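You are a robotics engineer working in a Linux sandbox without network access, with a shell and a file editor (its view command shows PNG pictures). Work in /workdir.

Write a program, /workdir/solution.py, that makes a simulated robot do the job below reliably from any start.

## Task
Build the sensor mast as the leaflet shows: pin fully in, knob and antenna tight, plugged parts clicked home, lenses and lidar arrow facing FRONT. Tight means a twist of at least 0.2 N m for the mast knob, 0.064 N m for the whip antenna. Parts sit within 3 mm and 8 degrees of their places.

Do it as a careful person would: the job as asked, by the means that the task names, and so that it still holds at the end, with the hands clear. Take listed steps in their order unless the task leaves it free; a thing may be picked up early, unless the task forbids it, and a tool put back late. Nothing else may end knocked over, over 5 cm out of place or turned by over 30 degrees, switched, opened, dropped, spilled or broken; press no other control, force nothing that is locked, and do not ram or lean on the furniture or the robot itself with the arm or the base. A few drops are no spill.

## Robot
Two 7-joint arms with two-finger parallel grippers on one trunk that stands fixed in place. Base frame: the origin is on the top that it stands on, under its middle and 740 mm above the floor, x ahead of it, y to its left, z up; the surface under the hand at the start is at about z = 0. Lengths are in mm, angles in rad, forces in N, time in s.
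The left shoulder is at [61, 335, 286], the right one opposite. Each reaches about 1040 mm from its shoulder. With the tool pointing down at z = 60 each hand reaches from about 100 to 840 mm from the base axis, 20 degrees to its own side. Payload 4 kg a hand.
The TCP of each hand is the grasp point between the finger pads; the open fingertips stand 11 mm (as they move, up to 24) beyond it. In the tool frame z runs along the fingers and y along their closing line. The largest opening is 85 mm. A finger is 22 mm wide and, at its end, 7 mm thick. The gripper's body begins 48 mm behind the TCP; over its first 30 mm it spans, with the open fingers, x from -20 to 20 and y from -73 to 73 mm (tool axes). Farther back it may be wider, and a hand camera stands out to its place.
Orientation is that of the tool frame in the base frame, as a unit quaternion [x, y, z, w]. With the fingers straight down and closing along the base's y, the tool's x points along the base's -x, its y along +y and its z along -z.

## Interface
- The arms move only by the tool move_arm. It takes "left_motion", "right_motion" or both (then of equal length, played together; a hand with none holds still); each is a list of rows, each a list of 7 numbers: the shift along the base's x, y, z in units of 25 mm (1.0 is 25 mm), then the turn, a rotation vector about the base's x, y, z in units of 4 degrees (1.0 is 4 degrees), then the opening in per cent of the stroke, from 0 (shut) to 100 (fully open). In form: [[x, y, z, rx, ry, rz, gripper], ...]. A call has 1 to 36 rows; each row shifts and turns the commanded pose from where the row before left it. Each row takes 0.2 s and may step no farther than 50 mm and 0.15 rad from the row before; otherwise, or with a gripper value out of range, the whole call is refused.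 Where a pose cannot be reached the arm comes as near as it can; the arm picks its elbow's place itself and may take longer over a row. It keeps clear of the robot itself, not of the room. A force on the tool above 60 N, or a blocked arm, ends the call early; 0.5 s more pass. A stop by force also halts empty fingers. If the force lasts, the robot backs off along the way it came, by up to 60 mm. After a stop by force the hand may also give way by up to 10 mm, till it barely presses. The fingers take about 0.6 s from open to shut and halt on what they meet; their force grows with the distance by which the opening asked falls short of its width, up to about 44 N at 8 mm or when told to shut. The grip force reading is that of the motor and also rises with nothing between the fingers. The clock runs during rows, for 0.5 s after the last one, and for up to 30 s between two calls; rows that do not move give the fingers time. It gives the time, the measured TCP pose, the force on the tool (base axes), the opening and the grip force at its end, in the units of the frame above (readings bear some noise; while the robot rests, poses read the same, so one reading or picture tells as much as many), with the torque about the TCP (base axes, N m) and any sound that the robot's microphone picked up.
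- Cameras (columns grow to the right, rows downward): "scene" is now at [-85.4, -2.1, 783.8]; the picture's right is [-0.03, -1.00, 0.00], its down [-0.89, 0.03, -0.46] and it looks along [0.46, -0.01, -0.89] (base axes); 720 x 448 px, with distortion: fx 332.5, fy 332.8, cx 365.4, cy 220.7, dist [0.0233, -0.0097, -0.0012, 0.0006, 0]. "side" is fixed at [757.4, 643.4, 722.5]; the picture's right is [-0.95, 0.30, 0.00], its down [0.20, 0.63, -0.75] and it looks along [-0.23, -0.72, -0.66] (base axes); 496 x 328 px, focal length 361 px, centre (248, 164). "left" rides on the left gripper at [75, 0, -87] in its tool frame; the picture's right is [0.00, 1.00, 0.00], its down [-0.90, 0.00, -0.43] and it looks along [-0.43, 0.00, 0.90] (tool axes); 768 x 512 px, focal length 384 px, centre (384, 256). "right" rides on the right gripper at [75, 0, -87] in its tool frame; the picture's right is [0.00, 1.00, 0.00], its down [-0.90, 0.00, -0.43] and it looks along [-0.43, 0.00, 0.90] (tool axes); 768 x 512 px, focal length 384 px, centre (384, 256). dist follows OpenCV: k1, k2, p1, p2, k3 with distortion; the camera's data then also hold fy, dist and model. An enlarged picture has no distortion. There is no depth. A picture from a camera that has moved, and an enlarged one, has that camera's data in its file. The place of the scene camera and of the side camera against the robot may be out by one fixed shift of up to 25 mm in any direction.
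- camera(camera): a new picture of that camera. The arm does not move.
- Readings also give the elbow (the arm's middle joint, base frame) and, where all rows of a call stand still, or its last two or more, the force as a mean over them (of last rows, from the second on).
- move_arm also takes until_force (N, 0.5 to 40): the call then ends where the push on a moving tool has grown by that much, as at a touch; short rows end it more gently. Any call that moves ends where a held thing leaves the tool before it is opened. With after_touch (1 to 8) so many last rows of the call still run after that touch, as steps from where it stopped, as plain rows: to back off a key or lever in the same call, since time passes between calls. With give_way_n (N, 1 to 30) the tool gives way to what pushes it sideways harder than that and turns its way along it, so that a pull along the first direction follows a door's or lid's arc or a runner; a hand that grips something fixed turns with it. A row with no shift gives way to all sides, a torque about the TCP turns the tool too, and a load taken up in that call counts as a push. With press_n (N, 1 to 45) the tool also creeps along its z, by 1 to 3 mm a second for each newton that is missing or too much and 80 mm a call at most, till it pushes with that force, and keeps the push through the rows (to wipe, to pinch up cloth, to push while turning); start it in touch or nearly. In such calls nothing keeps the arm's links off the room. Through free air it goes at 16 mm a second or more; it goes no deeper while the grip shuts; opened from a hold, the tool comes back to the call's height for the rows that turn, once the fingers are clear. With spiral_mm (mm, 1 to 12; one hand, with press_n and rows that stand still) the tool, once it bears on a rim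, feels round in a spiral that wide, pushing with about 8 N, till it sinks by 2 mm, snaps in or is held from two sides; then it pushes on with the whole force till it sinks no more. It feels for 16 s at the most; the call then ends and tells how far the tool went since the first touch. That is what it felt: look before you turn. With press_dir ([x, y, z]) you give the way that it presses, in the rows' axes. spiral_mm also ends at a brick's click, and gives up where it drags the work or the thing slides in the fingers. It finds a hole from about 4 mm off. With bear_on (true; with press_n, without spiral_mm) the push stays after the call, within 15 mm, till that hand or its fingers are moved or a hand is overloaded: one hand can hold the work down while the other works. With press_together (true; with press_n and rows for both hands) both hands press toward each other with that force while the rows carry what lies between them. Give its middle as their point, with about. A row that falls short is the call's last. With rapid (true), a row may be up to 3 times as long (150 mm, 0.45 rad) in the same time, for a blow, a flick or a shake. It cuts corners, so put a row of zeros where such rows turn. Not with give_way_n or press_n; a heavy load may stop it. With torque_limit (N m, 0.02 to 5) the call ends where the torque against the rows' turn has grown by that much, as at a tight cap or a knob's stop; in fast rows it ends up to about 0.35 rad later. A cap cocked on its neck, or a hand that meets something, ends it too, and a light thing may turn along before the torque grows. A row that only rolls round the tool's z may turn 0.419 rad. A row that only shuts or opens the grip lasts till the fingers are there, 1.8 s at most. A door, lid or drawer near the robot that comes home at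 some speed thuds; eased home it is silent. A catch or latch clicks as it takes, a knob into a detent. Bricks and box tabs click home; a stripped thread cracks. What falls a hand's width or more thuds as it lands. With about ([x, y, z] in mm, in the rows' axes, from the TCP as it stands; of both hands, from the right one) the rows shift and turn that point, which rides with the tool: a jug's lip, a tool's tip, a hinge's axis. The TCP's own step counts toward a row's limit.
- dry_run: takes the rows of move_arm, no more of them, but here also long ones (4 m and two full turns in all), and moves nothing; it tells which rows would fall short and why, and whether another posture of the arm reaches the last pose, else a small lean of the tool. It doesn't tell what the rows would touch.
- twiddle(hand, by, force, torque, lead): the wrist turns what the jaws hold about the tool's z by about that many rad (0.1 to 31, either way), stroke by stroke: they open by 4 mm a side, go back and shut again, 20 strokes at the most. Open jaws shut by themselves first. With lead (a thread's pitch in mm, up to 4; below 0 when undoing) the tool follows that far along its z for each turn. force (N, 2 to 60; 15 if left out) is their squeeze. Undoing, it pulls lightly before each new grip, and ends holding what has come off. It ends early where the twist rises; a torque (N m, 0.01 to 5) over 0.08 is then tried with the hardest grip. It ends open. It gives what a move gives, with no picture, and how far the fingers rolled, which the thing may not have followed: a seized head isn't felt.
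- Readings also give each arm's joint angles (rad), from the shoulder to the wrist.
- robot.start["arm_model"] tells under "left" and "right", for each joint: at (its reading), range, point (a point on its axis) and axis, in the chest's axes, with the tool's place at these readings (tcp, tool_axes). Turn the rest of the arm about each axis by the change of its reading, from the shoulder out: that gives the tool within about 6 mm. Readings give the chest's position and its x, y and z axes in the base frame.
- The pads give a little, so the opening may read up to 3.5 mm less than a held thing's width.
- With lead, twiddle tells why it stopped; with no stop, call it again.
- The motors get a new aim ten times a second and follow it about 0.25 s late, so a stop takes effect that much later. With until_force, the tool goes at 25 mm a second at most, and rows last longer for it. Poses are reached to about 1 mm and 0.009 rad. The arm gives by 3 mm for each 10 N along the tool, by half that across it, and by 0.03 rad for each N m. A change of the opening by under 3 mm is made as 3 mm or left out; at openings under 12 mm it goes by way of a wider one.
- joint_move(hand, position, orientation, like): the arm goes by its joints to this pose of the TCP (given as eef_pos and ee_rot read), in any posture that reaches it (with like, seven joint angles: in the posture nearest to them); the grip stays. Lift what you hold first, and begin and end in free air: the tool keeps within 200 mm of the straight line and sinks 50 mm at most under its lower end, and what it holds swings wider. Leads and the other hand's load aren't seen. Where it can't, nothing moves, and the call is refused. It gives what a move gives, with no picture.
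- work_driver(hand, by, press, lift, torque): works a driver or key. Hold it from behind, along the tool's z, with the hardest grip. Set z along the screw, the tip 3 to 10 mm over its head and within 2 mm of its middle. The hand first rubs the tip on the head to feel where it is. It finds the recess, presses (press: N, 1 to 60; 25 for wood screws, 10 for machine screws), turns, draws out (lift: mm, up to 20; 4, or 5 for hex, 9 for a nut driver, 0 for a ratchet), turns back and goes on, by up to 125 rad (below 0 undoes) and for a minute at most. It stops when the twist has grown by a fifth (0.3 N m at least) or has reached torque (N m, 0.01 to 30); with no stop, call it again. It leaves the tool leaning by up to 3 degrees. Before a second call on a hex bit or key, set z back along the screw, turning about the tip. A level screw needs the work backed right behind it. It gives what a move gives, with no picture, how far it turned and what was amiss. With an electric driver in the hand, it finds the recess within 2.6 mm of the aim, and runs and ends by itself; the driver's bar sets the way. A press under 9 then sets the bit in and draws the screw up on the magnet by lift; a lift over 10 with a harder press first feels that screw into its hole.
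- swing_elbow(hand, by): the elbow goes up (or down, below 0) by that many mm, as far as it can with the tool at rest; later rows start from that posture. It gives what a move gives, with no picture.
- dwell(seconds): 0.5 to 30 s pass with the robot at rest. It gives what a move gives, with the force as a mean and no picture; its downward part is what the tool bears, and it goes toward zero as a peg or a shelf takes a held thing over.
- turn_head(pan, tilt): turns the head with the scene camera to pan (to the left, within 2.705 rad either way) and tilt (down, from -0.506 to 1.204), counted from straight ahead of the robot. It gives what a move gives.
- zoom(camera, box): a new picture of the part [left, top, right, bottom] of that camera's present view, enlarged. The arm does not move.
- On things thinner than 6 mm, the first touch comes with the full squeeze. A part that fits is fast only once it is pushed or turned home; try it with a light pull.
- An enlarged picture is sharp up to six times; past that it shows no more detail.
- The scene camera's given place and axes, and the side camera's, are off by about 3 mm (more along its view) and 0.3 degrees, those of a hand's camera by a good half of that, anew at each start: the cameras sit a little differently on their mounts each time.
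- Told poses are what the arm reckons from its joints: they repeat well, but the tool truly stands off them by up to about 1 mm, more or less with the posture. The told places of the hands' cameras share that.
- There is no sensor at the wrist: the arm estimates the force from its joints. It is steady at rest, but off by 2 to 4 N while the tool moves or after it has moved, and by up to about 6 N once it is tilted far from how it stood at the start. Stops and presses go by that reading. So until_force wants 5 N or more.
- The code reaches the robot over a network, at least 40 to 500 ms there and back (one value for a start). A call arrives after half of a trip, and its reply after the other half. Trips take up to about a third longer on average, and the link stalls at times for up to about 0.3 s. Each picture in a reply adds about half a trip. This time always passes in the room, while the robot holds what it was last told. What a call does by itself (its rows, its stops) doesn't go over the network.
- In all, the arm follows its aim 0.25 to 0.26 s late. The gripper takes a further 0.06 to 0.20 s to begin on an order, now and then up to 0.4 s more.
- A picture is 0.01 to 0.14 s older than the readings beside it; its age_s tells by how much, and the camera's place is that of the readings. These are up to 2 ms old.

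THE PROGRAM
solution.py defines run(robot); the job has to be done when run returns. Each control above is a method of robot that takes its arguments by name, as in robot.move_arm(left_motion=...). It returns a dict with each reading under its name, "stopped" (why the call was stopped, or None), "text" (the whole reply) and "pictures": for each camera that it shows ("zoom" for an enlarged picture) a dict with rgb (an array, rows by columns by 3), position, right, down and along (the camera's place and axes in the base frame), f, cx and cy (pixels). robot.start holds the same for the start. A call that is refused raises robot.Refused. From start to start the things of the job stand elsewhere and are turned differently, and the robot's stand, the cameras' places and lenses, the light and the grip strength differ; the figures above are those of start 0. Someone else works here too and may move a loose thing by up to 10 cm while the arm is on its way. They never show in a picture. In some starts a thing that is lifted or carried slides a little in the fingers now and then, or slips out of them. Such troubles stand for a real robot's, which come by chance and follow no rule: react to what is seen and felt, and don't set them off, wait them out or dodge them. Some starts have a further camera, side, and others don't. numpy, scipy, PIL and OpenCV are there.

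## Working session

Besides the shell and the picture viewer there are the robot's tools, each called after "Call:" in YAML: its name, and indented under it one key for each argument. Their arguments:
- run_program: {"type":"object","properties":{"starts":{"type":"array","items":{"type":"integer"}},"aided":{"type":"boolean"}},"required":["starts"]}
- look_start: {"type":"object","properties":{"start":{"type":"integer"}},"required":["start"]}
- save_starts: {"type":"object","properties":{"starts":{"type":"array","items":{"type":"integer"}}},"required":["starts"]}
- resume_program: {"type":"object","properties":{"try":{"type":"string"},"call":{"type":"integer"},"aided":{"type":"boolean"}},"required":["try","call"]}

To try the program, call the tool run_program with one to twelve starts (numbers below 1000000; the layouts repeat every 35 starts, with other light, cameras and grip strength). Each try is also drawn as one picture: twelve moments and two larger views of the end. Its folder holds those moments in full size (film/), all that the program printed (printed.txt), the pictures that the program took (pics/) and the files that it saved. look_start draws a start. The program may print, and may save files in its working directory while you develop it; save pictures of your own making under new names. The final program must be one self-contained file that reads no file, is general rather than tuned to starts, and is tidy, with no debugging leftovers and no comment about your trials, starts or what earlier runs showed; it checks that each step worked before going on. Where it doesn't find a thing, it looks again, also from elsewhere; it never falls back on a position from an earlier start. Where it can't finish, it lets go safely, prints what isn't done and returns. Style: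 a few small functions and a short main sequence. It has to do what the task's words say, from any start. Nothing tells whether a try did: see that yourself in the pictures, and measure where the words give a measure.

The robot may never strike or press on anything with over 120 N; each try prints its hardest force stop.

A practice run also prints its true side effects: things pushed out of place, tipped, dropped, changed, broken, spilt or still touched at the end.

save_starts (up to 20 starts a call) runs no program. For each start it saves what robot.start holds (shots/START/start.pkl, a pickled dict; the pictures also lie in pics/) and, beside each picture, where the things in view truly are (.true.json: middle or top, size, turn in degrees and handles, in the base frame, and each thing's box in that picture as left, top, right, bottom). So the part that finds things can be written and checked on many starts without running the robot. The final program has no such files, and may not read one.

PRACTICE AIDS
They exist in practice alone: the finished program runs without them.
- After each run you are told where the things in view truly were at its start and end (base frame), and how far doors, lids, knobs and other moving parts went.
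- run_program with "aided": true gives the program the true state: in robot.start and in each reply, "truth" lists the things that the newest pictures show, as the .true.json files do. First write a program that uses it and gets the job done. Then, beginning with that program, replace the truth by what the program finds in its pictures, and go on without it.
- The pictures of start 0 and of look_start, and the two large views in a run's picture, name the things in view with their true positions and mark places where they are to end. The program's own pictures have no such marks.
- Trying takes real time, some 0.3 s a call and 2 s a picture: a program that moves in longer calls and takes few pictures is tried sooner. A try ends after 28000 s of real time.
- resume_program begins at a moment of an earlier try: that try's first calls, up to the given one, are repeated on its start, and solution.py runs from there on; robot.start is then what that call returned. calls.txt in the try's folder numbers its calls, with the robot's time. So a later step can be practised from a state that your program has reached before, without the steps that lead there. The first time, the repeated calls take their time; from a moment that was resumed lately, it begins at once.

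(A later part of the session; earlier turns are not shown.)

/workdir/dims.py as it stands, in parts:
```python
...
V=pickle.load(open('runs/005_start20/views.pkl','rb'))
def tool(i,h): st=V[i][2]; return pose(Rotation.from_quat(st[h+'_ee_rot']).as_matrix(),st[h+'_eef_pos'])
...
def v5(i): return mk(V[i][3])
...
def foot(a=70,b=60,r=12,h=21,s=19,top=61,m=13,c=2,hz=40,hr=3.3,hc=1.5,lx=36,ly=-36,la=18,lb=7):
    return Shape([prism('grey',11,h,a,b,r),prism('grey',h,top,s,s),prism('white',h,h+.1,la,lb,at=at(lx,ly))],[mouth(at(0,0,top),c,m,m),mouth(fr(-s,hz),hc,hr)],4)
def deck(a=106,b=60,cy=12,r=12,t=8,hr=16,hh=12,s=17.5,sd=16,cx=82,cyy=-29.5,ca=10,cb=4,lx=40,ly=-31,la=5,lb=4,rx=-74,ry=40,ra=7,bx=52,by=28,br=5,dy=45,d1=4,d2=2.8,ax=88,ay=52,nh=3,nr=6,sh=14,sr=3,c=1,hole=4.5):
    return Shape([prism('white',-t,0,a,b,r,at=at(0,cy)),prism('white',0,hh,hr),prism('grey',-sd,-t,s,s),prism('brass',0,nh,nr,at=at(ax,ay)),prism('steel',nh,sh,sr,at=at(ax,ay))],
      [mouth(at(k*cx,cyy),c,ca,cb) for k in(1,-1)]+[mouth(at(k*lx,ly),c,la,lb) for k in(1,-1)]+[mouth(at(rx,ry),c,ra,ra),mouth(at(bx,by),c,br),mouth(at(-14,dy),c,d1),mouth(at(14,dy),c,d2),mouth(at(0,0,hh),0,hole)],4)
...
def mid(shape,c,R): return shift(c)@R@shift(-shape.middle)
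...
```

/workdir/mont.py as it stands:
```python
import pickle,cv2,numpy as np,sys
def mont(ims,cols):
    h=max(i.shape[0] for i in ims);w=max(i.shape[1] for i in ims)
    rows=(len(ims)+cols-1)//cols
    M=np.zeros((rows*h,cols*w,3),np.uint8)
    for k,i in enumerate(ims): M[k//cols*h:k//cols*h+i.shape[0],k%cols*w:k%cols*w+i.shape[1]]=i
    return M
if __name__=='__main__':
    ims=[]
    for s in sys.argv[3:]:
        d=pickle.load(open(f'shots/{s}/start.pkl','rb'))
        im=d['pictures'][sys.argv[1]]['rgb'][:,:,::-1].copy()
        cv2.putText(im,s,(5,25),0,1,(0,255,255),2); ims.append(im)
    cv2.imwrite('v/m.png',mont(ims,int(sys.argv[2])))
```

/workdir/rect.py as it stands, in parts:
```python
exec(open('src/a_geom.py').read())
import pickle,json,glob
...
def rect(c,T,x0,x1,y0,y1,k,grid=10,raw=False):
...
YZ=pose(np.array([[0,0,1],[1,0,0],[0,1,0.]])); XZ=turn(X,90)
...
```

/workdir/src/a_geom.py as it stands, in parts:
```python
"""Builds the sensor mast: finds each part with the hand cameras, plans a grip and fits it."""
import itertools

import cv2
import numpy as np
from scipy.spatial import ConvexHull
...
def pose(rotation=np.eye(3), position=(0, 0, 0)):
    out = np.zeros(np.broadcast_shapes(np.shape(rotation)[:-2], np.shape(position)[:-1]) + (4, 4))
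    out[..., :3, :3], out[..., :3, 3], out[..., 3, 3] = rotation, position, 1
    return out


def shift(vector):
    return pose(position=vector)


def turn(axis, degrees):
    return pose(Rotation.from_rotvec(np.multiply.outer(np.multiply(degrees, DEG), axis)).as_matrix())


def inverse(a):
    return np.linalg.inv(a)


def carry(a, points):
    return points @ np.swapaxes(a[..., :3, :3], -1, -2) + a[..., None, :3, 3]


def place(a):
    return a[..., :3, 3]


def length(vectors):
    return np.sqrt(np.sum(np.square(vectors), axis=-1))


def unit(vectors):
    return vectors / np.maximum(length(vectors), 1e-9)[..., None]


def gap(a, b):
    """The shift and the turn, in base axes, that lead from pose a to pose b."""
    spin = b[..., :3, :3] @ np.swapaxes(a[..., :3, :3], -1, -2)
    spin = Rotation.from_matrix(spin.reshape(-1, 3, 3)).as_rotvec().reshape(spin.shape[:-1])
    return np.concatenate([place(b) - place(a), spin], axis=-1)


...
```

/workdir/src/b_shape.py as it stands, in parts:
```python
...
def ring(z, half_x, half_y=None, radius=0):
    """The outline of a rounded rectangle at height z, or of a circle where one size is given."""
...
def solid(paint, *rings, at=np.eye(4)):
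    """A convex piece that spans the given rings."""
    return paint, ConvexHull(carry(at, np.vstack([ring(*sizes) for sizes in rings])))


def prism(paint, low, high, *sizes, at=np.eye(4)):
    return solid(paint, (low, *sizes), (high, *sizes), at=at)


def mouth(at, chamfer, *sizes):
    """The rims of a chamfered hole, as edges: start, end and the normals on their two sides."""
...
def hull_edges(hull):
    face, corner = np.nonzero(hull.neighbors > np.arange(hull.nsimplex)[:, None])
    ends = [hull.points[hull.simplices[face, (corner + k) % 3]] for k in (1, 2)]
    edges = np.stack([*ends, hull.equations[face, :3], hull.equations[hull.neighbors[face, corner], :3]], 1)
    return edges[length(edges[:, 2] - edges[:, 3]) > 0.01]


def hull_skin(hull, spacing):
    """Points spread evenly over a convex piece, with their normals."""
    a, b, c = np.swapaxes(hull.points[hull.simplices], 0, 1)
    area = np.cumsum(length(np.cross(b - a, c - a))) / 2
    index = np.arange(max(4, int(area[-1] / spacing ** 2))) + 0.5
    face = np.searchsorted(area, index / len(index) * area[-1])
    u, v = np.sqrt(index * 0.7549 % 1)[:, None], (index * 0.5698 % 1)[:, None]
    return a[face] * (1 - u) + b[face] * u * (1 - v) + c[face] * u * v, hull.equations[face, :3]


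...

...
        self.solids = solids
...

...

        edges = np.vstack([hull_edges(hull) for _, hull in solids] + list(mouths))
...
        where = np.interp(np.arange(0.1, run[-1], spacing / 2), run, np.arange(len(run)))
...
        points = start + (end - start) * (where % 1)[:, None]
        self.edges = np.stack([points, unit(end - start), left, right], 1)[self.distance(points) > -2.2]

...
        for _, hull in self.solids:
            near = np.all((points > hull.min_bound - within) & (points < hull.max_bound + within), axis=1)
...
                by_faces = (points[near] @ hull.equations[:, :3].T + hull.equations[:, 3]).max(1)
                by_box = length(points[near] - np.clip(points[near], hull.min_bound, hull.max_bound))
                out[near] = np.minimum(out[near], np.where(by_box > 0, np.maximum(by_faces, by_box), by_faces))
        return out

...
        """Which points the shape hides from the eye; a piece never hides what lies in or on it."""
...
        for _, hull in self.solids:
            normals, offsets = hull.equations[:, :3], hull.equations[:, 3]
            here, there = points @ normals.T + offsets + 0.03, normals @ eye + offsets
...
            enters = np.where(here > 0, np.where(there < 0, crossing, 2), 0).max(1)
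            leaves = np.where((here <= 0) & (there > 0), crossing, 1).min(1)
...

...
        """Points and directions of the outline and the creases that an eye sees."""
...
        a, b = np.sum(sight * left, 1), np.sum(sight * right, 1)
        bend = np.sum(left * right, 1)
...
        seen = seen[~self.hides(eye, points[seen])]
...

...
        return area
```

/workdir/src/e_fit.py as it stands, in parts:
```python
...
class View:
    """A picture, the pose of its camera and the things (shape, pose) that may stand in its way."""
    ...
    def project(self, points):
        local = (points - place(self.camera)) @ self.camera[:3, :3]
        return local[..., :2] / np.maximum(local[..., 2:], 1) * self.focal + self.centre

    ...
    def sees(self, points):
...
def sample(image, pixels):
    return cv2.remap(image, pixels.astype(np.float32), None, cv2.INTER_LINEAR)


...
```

View /workdir/v/m.png

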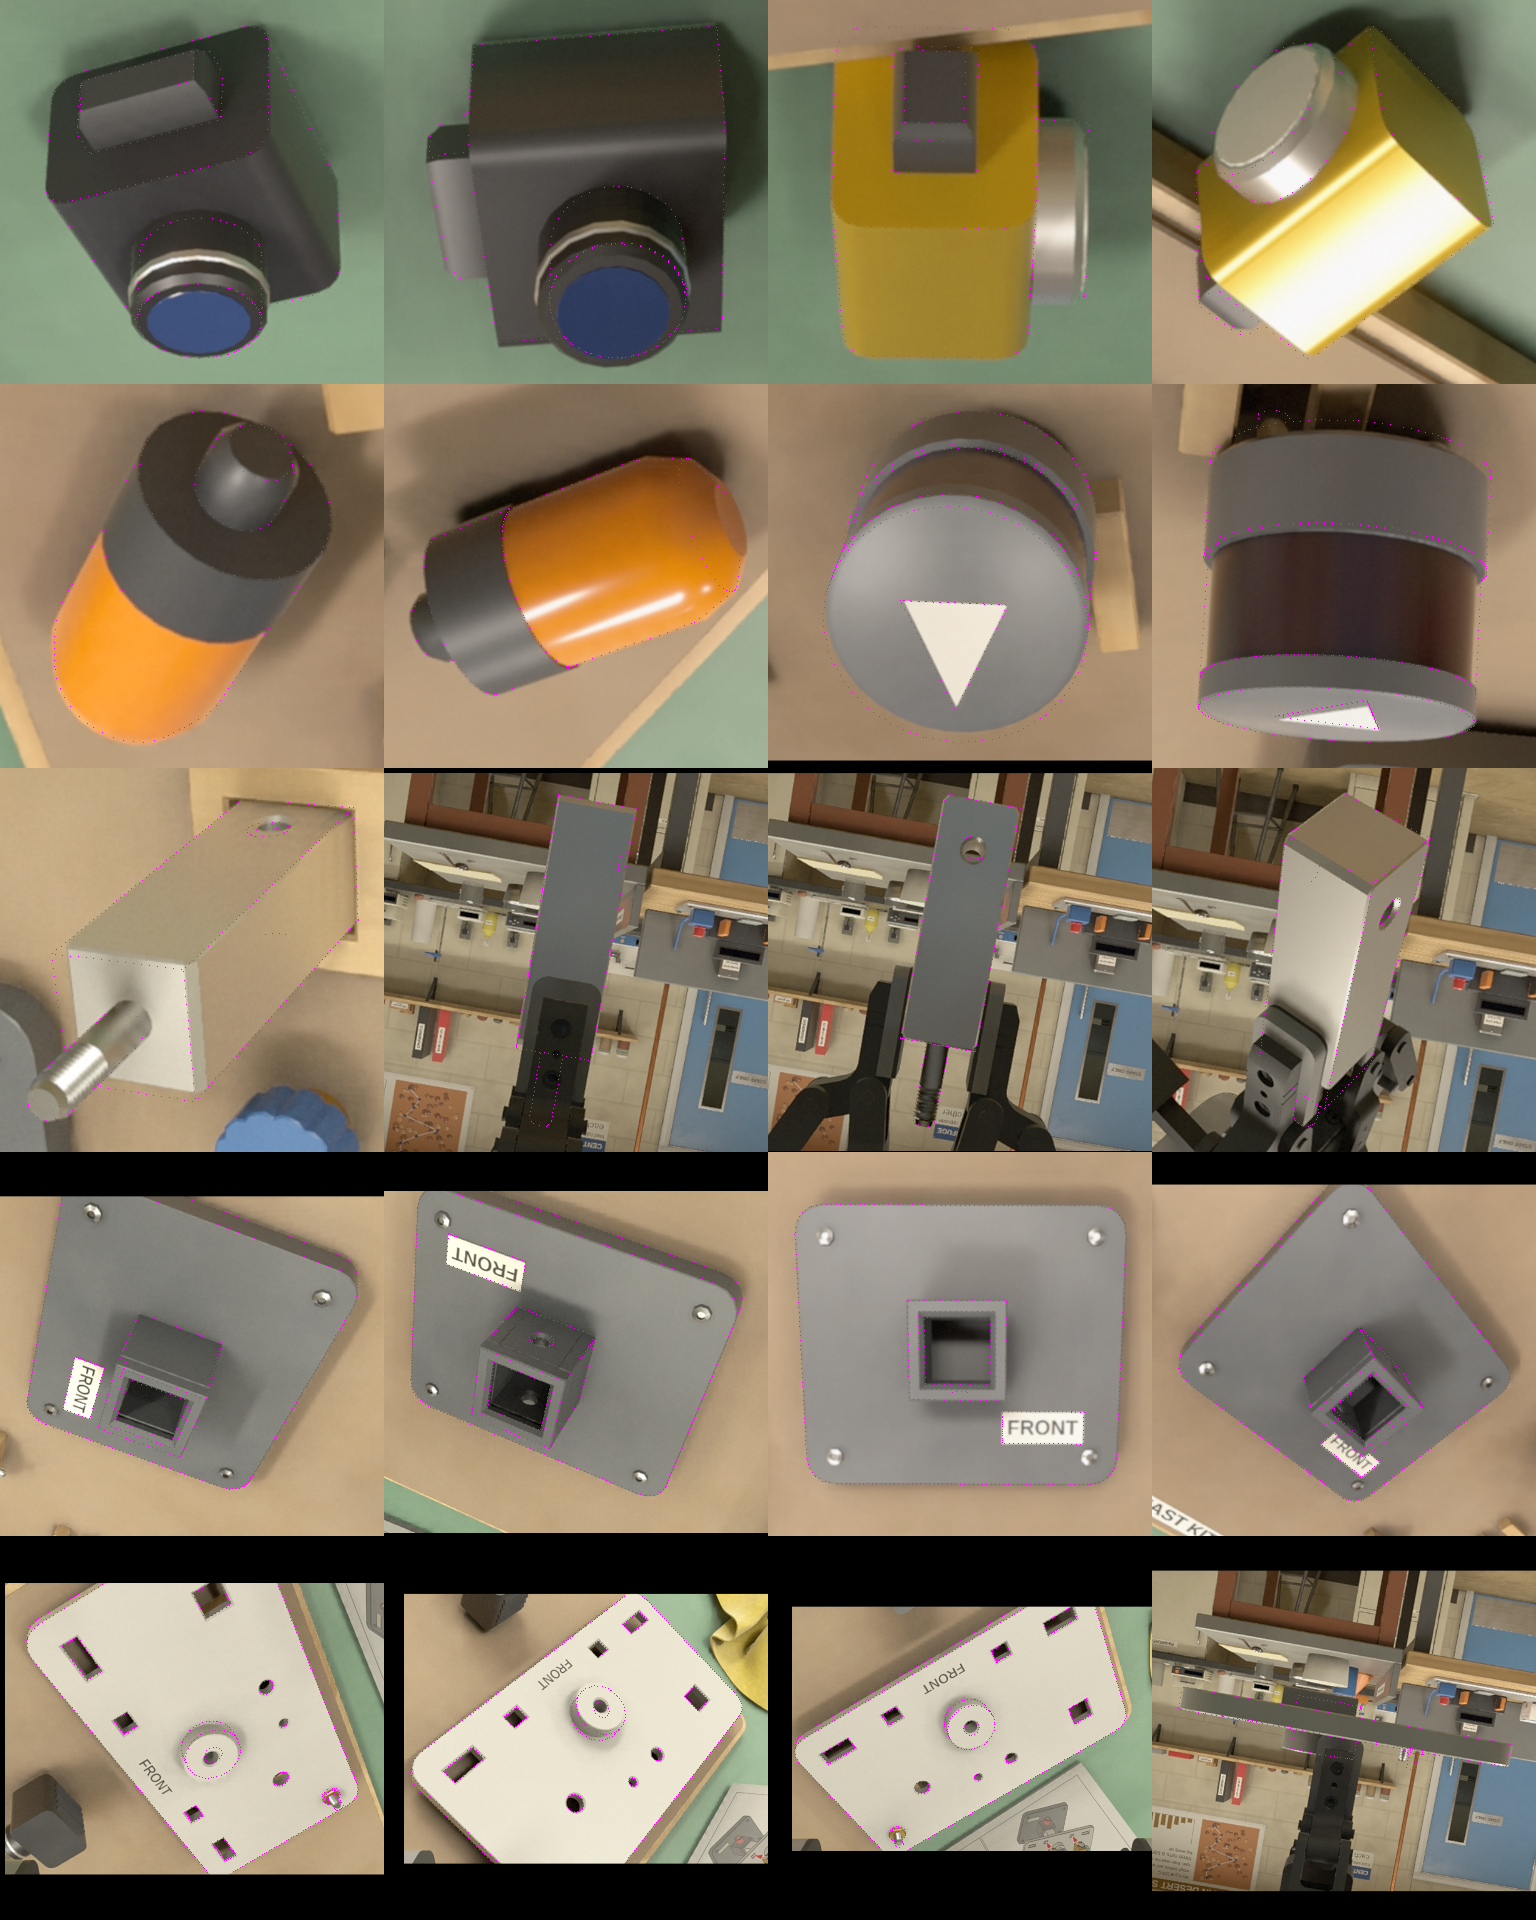

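```bash
cd /workdir; cat > t.py <<'E'
from rect import *
import dims
a=rect(V[34][3],tool(34,'left')@shift([0,0,41])@turn(Y,180)@YZ,-30,30,-12,48,8,5)
b=rect(V[21][3],tool(21,'right')@shift([0,0,27])@turn(Y,180)@XZ,-66,66,-24,18,8,5)
S=dims.deck(); T,m=dims.fit(S,dims.mid(S,[467,-388,30],turn(Z,90)),[dims.v5(0)],4,(5,5,5,.003,.003,.1))
c=rect(V[0][3],T,-98,98,-40,60,7.8,10)
top=np.zeros((480,1536,3),'u1'); top[:,:480]=a; top[:b.shape[0],480:480+b.shape[1]]=b
bot=np.zeros((c.shape[0],1536,3),'u1'); bot[:,:c.shape[1]]=c
cv2.imwrite('v/m.png',np.vstack([top,bot]))
E
python3 t.py
```

```text
(no output)
```

View /workdir/v/m.png

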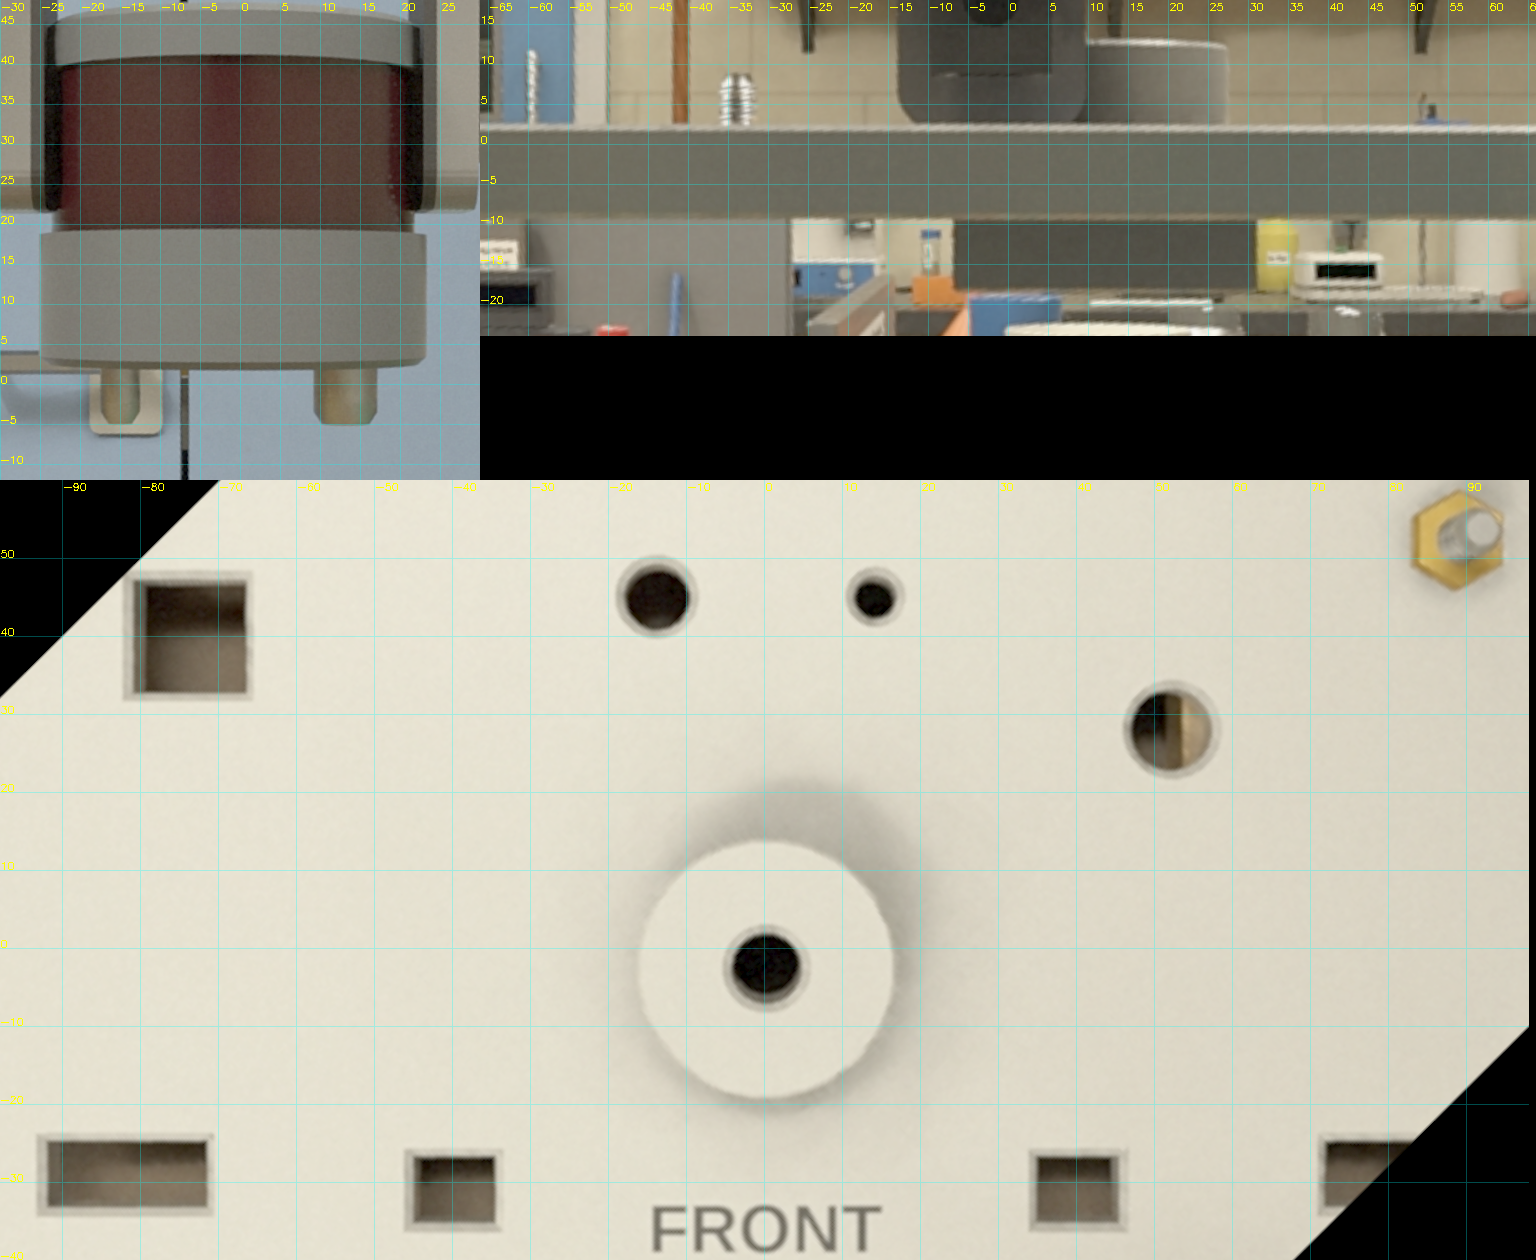

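```bash
cd /workdir
python3 - <<'E'
s=open('src/b_shape.py').read()
a=s.index('class Shape:')
s=s[:a]+'''class Shape:
    """Convex pieces and hole mouths, with sample points on their skin and along their edges."""

    def __init__(self, solids, mouths=(), spacing=2.5):
        self.pieces = [(np.unique(hull.equations.round(5), axis=0), hull.min_bound, hull.max_bound)
                       for _, hull in solids]
        self.corners = np.vstack([hull.points for _, hull in solids])
        self.middle = (self.corners.min(0) + self.corners.max(0)) / 2
        self.radius = length(self.corners - self.middle).max()
        self.spacing = spacing

        skins = [hull_skin(hull, spacing) for _, hull in solids]
        paints = np.concatenate([[paint] * len(points) for (paint, _), (points, _) in zip(solids, skins)])
        points, normals = (np.vstack(column) for column in zip(*skins))
        outside = self.distance(points + 0.05 * normals) > 0
        self.skin, self.normals, self.paints = points[outside], normals[outside], paints[outside]

        creases = edge_samples(np.vstack([hull_edges(hull) for _, hull in solids]), spacing / 2)
        self.edges = np.vstack([creases[self.distance(creases[:, 0]) > -0.05]]
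                               + [edge_samples(rims, spacing / 3) for rims in mouths])
        self.sunk = np.maximum(0, -self.distance(self.edges[:, 0]))

    def distance(self, points, within=40):
        """About how far points lie outside the shape: negative inside it, and `within` at the most."""
        out = np.full(len(points), float(within))
        index = np.flatnonzero(between(points, self.corners.min(0) - within, self.corners.max(0) + within))
        points = points[index]
        for faces, low, high in self.pieces:
            near = between(points, low - within, high + within)
            if near.any():
                by_faces = (faces[:, :3] @ points[near].T + faces[:, 3:]).max(0)
                by_box = length(points[near] - np.clip(points[near], low, high))
                by_both = np.where(by_box > 0, np.maximum(by_faces, by_box), by_faces)
                out[index[near]] = np.minimum(out[index[near]], by_both)
        return out

    def hides(self, eye, points):
        """Which points the shape hides from the eye; a piece never hides what lies within it."""
        hidden = np.zeros(len(points), bool)
        for faces, _, _ in self.pieces:
            here, there = faces[:, :3] @ points.T + faces[:, 3:] + 0.03, faces[:, :3] @ eye[:, None] + faces[:, 3:]
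            crossing = here / (here - there + 1e-12)
            enters = np.where(here > 0, np.where(there < 0, crossing, 2), 0).max(0)
            leaves = np.where((here <= 0) & (there > 0), crossing, 1).min(0)
            hidden |= (enters > 0) & (enters < leaves)
        return hidden

    def edges_seen(self, eye):
        """Points and directions of the outline, the creases and the rims that an eye sees."""
        points, along, left, right = np.swapaxes(self.edges, 0, 1)
        sight = unit(eye - points)
        a, b, bend = np.sum(sight * left, 1), np.sum(sight * right, 1), np.sum(left * right, 1)
        seen = np.flatnonzero((a * b < 0) | (np.maximum(a, b) > 0.15) & ((bend < 0.8) | (bend > 0.99999)))
        seen = seen[~self.hides(eye, points[seen] + 1.5 * self.sunk[seen, None] * left[seen])]
        return points[seen], along[seen]

    def skin_seen(self, eye):
        """The area that each skin point shows to an eye."""
        area = np.maximum(0, np.sum(unit(eye - self.skin) * self.normals, 1)) * self.spacing ** 2
        area[area > 0] *= ~self.hides(eye, self.skin[area > 0])
        return area


'''
s=s.replace('''def hull_skin(''','''def edge_samples(edges, spacing):
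    """Points spread evenly along edges, each with its edge's direction and two normals."""
    run = np.r_[0, np.cumsum(length(edges[:, 1] - edges[:, 0]))]
    where = np.interp(np.arange(0.1, run[-1], spacing), run, np.arange(len(run)))
    start, end, left, right = np.swapaxes(edges[where.astype(int)], 0, 1)
    return np.stack([start + (end - start) * (where % 1)[:, None], unit(end - start), left, right], 1)


def hull_skin(''')
open('src/b_shape.py','w').write(s)
s=open('src/a_geom.py').read()
s=s.replace('''def gap(''','''def between(points, low, high):
    inside = (points > low) & (points < high)
    return inside[..., 0] & inside[..., 1] & inside[..., -1]


def gap(''').replace('''def turn(''','''def over(x, y, z=0):
    return shift([x, y, z])


def turn(''').replace('import itertools\n','import itertools\nfrom dataclasses import dataclass\nfrom functools import cached_property, lru_cache\n')
open('src/a_geom.py','w').write(s)
E
cat > src/c_kit.py <<'E'
# ------------------------------------------------------------------ the kit and the gripper
# Each part has its origin where it seats, z up and its front toward -y. The kit's origin lies on
# the table under the middle of the foot.

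BOARD_PAINT, MAT, WOOD, BLACK, GREY, WHITE, STEEL, BRASS, YELLOW, ORANGE, RED, GREEN, BLUE, GLASS = range(14)
BOARD_TOP, FOOT_TOP, SOCKET_TOP = 11, 23, 61


def facing(y, z):
    return over(0, y, z) @ turn(X, 90)


def peg(paint, *sizes, at=np.eye(4)):
    return solid(paint, (0, *sizes), (-5.3, *sizes), (-7, *np.subtract(sizes, 1.2)), at=at)


def rails(x, y, half_length, apart):
    return [prism(WOOD, BOARD_TOP, 20, half_length, 4.5, at=over(x, y + side)) for side in (-apart, apart)]


BOARD = Shape([prism(BOARD_PAINT, 0, BOARD_TOP, 360, 160, 12, at=over(0, -5))], spacing=24)
RESTS = Shape([rail for x in (-310, -225, 225, 310) for rail in rails(x, -100, 15, 9.5)]
              + rails(190, -15, 15, 10.5) + rails(290, 85, 15, 12.5) + rails(175, 80, 23, 10.5)
              + [prism(WOOD, BOARD_TOP, 25, 4.5, 45, at=over(x, 78)) for x in (-298, -178)]
              + [prism(WOOD, BOARD_TOP, 29, 16, 4, at=over(120, -75)),
                 prism(WOOD, BOARD_TOP, 19, 15, 4, at=over(120, -116)),
                 prism(WOOD, BOARD_TOP, 21, 22, 22, at=over(-135, -100))], spacing=6)
FOOT = Shape([prism(GREY, BOARD_TOP, FOOT_TOP, 70, 60, 12), prism(GREY, FOOT_TOP, SOCKET_TOP, 18.7, 18.7),
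              prism(WHITE, FOOT_TOP, FOOT_TOP + 0.1, 18, 7, at=over(36, -34))],
             [mouth(over(0, 0, SOCKET_TOP), 2, 12.7, 12.7), mouth(facing(-18.7, 39), 1.5, 3.4)], 4)
LEAFLET = Shape([solid(WHITE, (0, 210, 96.5), (1, 210, 96.5)),
                 (WHITE, ConvexHull([[x, y, z] for x in (-210, 210)
                                     for y, z in ((-96.5, 0), (-93, 0), (38, 265), (41, 265))]))], spacing=16)
MAST = Shape([solid(STEEL, (0, 11.5, 11.5), (1.5, 12.5, 12.5), (80.5, 12.5, 12.5), (82, 11.5, 11.5)),
              solid(STEEL, (82, 3.9), (108.5, 3.9), (110, 3))],
             [mouth(turn(Z, side) @ facing(-12.5, 16), 1, 3.3) for side in (0, 180)], 3.5)
PIN = Shape([prism(RED, 0, 20, 8.4), solid(STEEL, (0, 2.9), (-39, 2.9), (-43, 1.5))], spacing=2)
DECK = Shape([prism(WHITE, -8, 0, 106, 60, 12, at=over(0, 12)), prism(WHITE, 0, 12, 16), prism(GREY, -18, -8, 18, 18),
              prism(BRASS, 0, 3, 6, at=over(88, 52)), prism(STEEL, 3, 11.5, 2.9, at=over(88, 52))],
             [mouth(over(x, y), 1, *sizes) for x, y, *sizes in (
                 (-82, -29, 10.2, 4.2), (82, -29, 10.2, 4.2), (-40, -31, 5.2, 4.2), (40, -31, 5.2, 4.2),
                 (-74, 40, 7.2, 7.2), (52, 28, 5.2), (-14, 45, 4.2), (14, 45, 2.7))]
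             + [mouth(over(0, 0, 12), 1, 4.3)], 6)
KNOB = Shape([prism(BRASS, 0, 11, 8.5), prism(BLUE, 11, 24, 14.3)], [mouth(over(0, 0, 24), 0, 4.2)], 2.2)
ANTENNA = Shape([prism(BRASS, 0, 12, 8.2), solid(BLACK, (12, 8.2), (36, 8.2), (42, 4.3)),
                 solid(BLACK, (42, 4.3), (70, 3.4), (72, 2))])
LIDAR = Shape([prism(GREY, 0, 17, 23.9), prism(BLACK, 17, 38, 22.4), solid(GREY, (38, 23.1), (42, 23.1), (43, 17)),
               peg(STEEL, 4, at=over(-14, 0)), peg(STEEL, 2.5, at=over(14, 0)),
               (WHITE, ConvexHull([[x, y, z] for x, y in ((-9, 5), (9, 5), (0, -16)) for z in (43, 43.1)]))],
              spacing=3.2)
BEACON = Shape([peg(BLACK, 4.9), prism(BLACK, 0, 12, 11.2),
                solid(ORANGE, (12, 10.9), (31, 10.9), (37, 8.8), (41, 4.5))], spacing=2.2)
RECEIVER = Shape([peg(BLACK, 7, 7), prism(GREEN, 0, 15, 20.9, 20.9, 9), prism(GREEN, 15, 19, 16.9, 16.9, 9)],
                 spacing=3)
LAMP = Shape([peg(BLACK, 5, 4), prism(YELLOW, 0, 29, 11, 10, 3), prism(STEEL, 0, 5, 8.8, at=facing(-10, 16.3))],
             spacing=2.2)
CAMERA = Shape([peg(BLACK, 10, 4), prism(BLACK, 0, 35, 18, 13, 4), prism(BLACK, 0, 12, 10, at=facing(-13, 19.5)),
                prism(STEEL, 7.5, 9, 10.7, at=facing(-13, 19.5)), prism(GLASS, 12, 12.1, 7.6, at=facing(-13, 19.5))],
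               spacing=2.8)

FULL_OPENING = 85.2
MOUNT = pose(np.transpose([[0, 1, 0], [-0.9028, 0, -0.4301], [-0.4301, 0, 0.9028]]), [75, 0, -87.2])
PALM = Shape([solid(BLACK, (-49, 20, 22), (-80, 20, 42), (-100, 20, 40)), prism(BLACK, -170, -100, 39),
              prism(BLACK, -120, -83, 13, 17, at=over(-43, 0)), prism(BLACK, -115, -82, 28, 13, at=over(69, 0)),
              prism(BLACK, -170, -135, 22, 46, at=over(57, 0))], spacing=14)


def tip(opening):
    """How far the fingertips stand beyond the TCP."""
    return np.sqrt(57 ** 2 - (opening / 2 - 5.5) ** 2) - 32.3


def pads(opening):
    return [prism(BLACK, opening / 2, opening / 2 + 6.3, 11, 18.75, 4,
                  at=over(0, 0, tip(opening) - 18.75) @ turn(X, side)) for side in (-90, 90)]


@lru_cache(64)
def fingers(opening):
    """The pads, their backs and the links that carry them."""
    y, z = opening / 2, tip(opening)
    plates = ((8, [(y + 6, z - 6), (y + 13.5, z - 8), (y + 13.5, z - 40), (y + 6, z - 40)]),
              (14, [(y + 2, z - 38), (y + 30, z - 44), (64 + y / 7, -62 - y * 0.65), (30, -85), (y + 2, z - 50)]),
              (19.5, [(y * 0.7, z - 58), (y * 0.7 + 16, z - 58), (22, -83), (5, -83)]))
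    return Shape(pads(opening) + [(BLACK, ConvexHull([[x, side * a, b] for x in (-half, half) for a, b in outline]))
                                  for half, outline in plates for side in (-1, 1)], spacing=11)


E
cat > lib.py <<'E'
import glob,os,pickle,json,sys,time
for _f in sorted(glob.glob('/workdir/src/*.py')): exec(compile(open(_f).read(),_f,'exec'))
from mont import mont
np.set_printoptions(precision=2,suppress=True,linewidth=200)
def draw(shape,at,v,size=384,zoom=.58):
    im=(255*(np.clip(v.rgb[:,:,::-1],0,255)/255)**.7).astype('u1').copy()
    p,_=shape.edges_seen(place(inverse(at)@v.camera)); p=carry(at,p); px=v.project(p[v.sees(p)])
    if len(px)<3: px=np.array([[0,0],[768,512.]])
    c=(px.min(0)+px.max(0))/2; r=(px.max(0)-px.min(0)).max()*zoom; k=size/2/r
    im=cv2.warpAffine(im,np.array([[k,0,size/2-k*c[0]],[0,k,size/2-k*c[1]]]),(size,size))
    for x,y in (px-c)*k+size/2: cv2.circle(im,(int(round(x)),int(round(y))),1,(255,0,255),-1)
    return im
E
cat > t.py <<'E'
from lib import *
R=[];ims=[]
for s in range(35):
    d=pickle.load(open(f'shots/{s}/start.pkl','rb'))
    for h in('left','right'):
        c=d['pictures'][h]; v=View(c,MOUNT); S=Shape(pads(d[h+'_grip_width']))
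        res=[fit(S,shift(o),[v],1.5,(3,3,3,.001,.001,.001)) for o in np.r_[[[0,0,0]],np.eye(3)*2,-np.eye(3)*2]]
        T,m=max(res,key=lambda r:r[1])
        tool=pose(Rotation.from_quat(d[h+'_ee_rot']).as_matrix(),d[h+'_eef_pos'])
        t=[t for t in json.load(open(f'shots/{s}/pics/000_scene.true.json'))['things'] if t['name']=='mast foot'][0]
        w=View(c,tool@MOUNT,[(fingers(85),tool)]); P=carry(over(*t['centre'][:2])@turn(Z,t['yaw']),BOARD.skin[BOARD.normals[:,2]>.9]); P=P[w.sees(P)]
        col=np.median(sample(w.rgb,w.project(P)[None])[0],0)
        R.append([*place(T),m,length(place(res[0][0])-place(T)),*col,np.log(col[0]/col[1]),np.log(col[1]/col[2])])
        if s<1: ims.append(draw(S,T,v,768,.55)[230:540])
R=np.array(R);print(R.mean(0),R.std(0),R.min(0),R.max(0),sep='\n');print(R[:8])
cv2.imwrite('v/m.png',mont(ims,2))
V=pickle.load(open('runs/005_start20/views.pkl','rb'))
for tag,h,st,c in V[:14]:
    w=View(c,pose(np.c_[c['right'],c['down'],c['along']],c['position'])); P=carry(over(545,-150)@turn(Z,90),BOARD.skin[BOARD.normals[:,2]>.9]); P=P[w.sees(P)]
    col=sample(w.rgb,w.project(P)[None])[0]; col=col[col[:,0]>1.15*col[:,1]]; print(tag,h,np.median(col,0).round(),end='; ')
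E
python3 t.py
```

```text
[  0.06  -0.13   0.4    0.66   0.4  165.7  134.07  96.8    0.21   0.33]
[ 1.26  1.07  1.68  0.04  0.94 20.26 17.01 13.71  0.03  0.03]
[ -3.72  -2.95  -3.71   0.58   0.   125.5  102.34  72.06   0.14   0.26]
[  3.11   2.47   3.39   0.74   5.5  230.03 185.66 132.27   0.28   0.41]
[[ -3.72  -2.32   2.1    0.61   1.48 155.79 125.67  92.65   0.21   0.3 ]
 [  0.55  -0.92   2.26   0.63   0.   168.18 138.61 102.26   0.19   0.3 ]
 [  0.77  -0.08  -3.71   0.69   0.01 151.22 123.02  87.21   0.21   0.34]
 [ -0.84   0.37   0.89   0.64   0.05 179.7  142.69 100.11   0.23   0.35]
 [ -1.91  -0.5    1.25   0.63   0.01 170.41 135.15  95.46   0.23   0.35]
 [ -0.11  -1.14  -0.43   0.68   0.03 146.83 111.27  74.18   0.28   0.41]
 [ -0.62  -1.51   1.03   0.66   0.01 171.87 136.06  98.07   0.23   0.33]
 [  0.44   1.08   1.06   0.63   0.01 162.11 125.49  86.35   0.26   0.37]]
deck right [131. 106.  76.]; deck right [152. 124.  88.]; deck right [153. 124.  88.]; deck right [130. 108.  77.]; foot right [147. 118.  83.]; foot right [182. 148. 103.]; foot right [167. 134.  94.]; mast right [166. 136.  94.]; mast right [171. 141.  99.]; board right [176. 145. 101.]; board left [144. 115.  79.]; board left [149. 119.  83.]; board left [148. 120.  83.]; board left [165. 134.  93.]; 
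```

View /workdir/v/m.png

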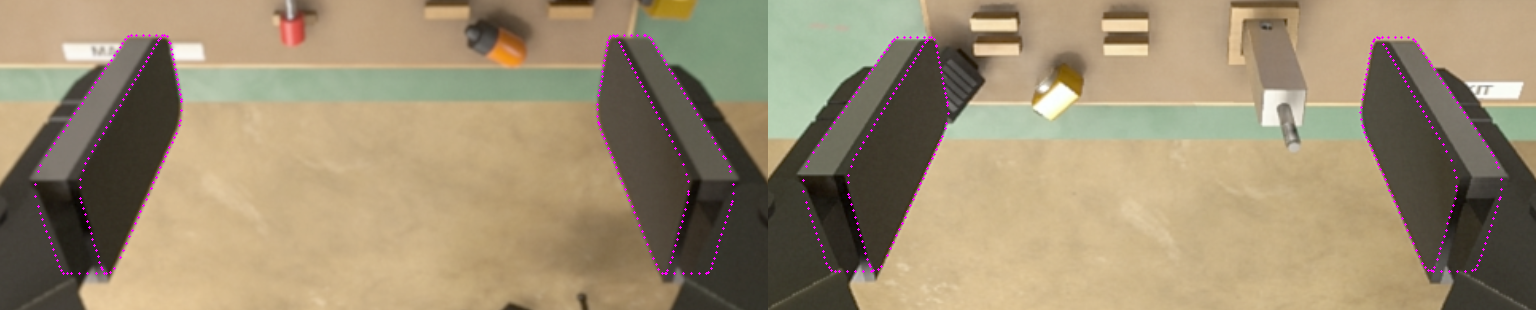

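```bash
cd /workdir; cat > t.py <<'E'
from lib import *
def P(w,t0=0.0,t1=1.25,t2=6.35,hx=11,ln=37.5,r=5):
    o=ring(0,hx,ln/2,r)[:10,:2].tolist()+[[-hx,-ln/2],[hx,-ln/2]]
    return Shape([(0,ConvexHull([[x,s*(w/2+y),z+tip(w)-ln/2] for x,z in o for y in ys])) for s in(1,-1) for ys in((t0,t1),(t1,t2))])
obs=[]
for s in range(0,35):
    d=pickle.load(open(f'shots/{s}/start.pkl','rb'))
    for h in('left','right'):
        v=View(d['pictures'][h],MOUNT); S=P(85.2)
        obs.append([v,max([fit(S,shift(o),[v],1.5,(3,3,3,.001,.001,.001)) for o in np.r_[[[0,0,0]],np.eye(3)*2,-np.eye(3)*2]],key=lambda r:r[1])[0]])
Q=dict(t1=1.25,t2=6.35,hx=11,ln=37.5,r=5)
def sc(Q):
    S=P(85.2,**Q); return np.mean([fit(S,T,[v],.4,(3,3,3,.001,.001,.001))[1] for v,T in obs[:20]])
for st in(.4,.15):
  for k in Q: Q[k]=max([Q[k]+d*st for d in(-2,-1,0,1,2)],key=lambda x:sc({**Q,k:x}))
print(Q,sc(Q)); S=P(85.2,**Q); R=[]
for v,T in obs:
    res=[fit(S,shift(o),[v],1.5,(3,3,3,.001,.001,.001)) for o in np.r_[[[0,0,0]],np.eye(3)*2.5,-np.eye(3)*2.5]]
    T,m=max(res,key=lambda r:r[1]); R.append([*place(T),m,sum(length(place(r[0])-place(T))<.2 for r in res),max([0]+[r[1] for r in res if length(place(r[0])-place(T))>.4])-m])
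R=np.array(R);print(R.mean(0),R.std(0),R.min(0),R.max(0),sep='\n')
E
OMP_NUM_THREADS=1 python3 t.py
```

```text
{'t1': 1.4, 't2': 6.5, 'hx': 10.85, 'ln': 37.25, 'r': 5.0} 0.808035073616038
[ 0.09 -0.13  0.26  0.81  5.76 -0.5 ]
[1.24 1.07 1.77 0.02 1.29 0.25]
[-3.71 -2.91 -3.86  0.73  1.   -0.85]
[ 3.17  2.47  4.26  0.85  7.   -0.12]
```

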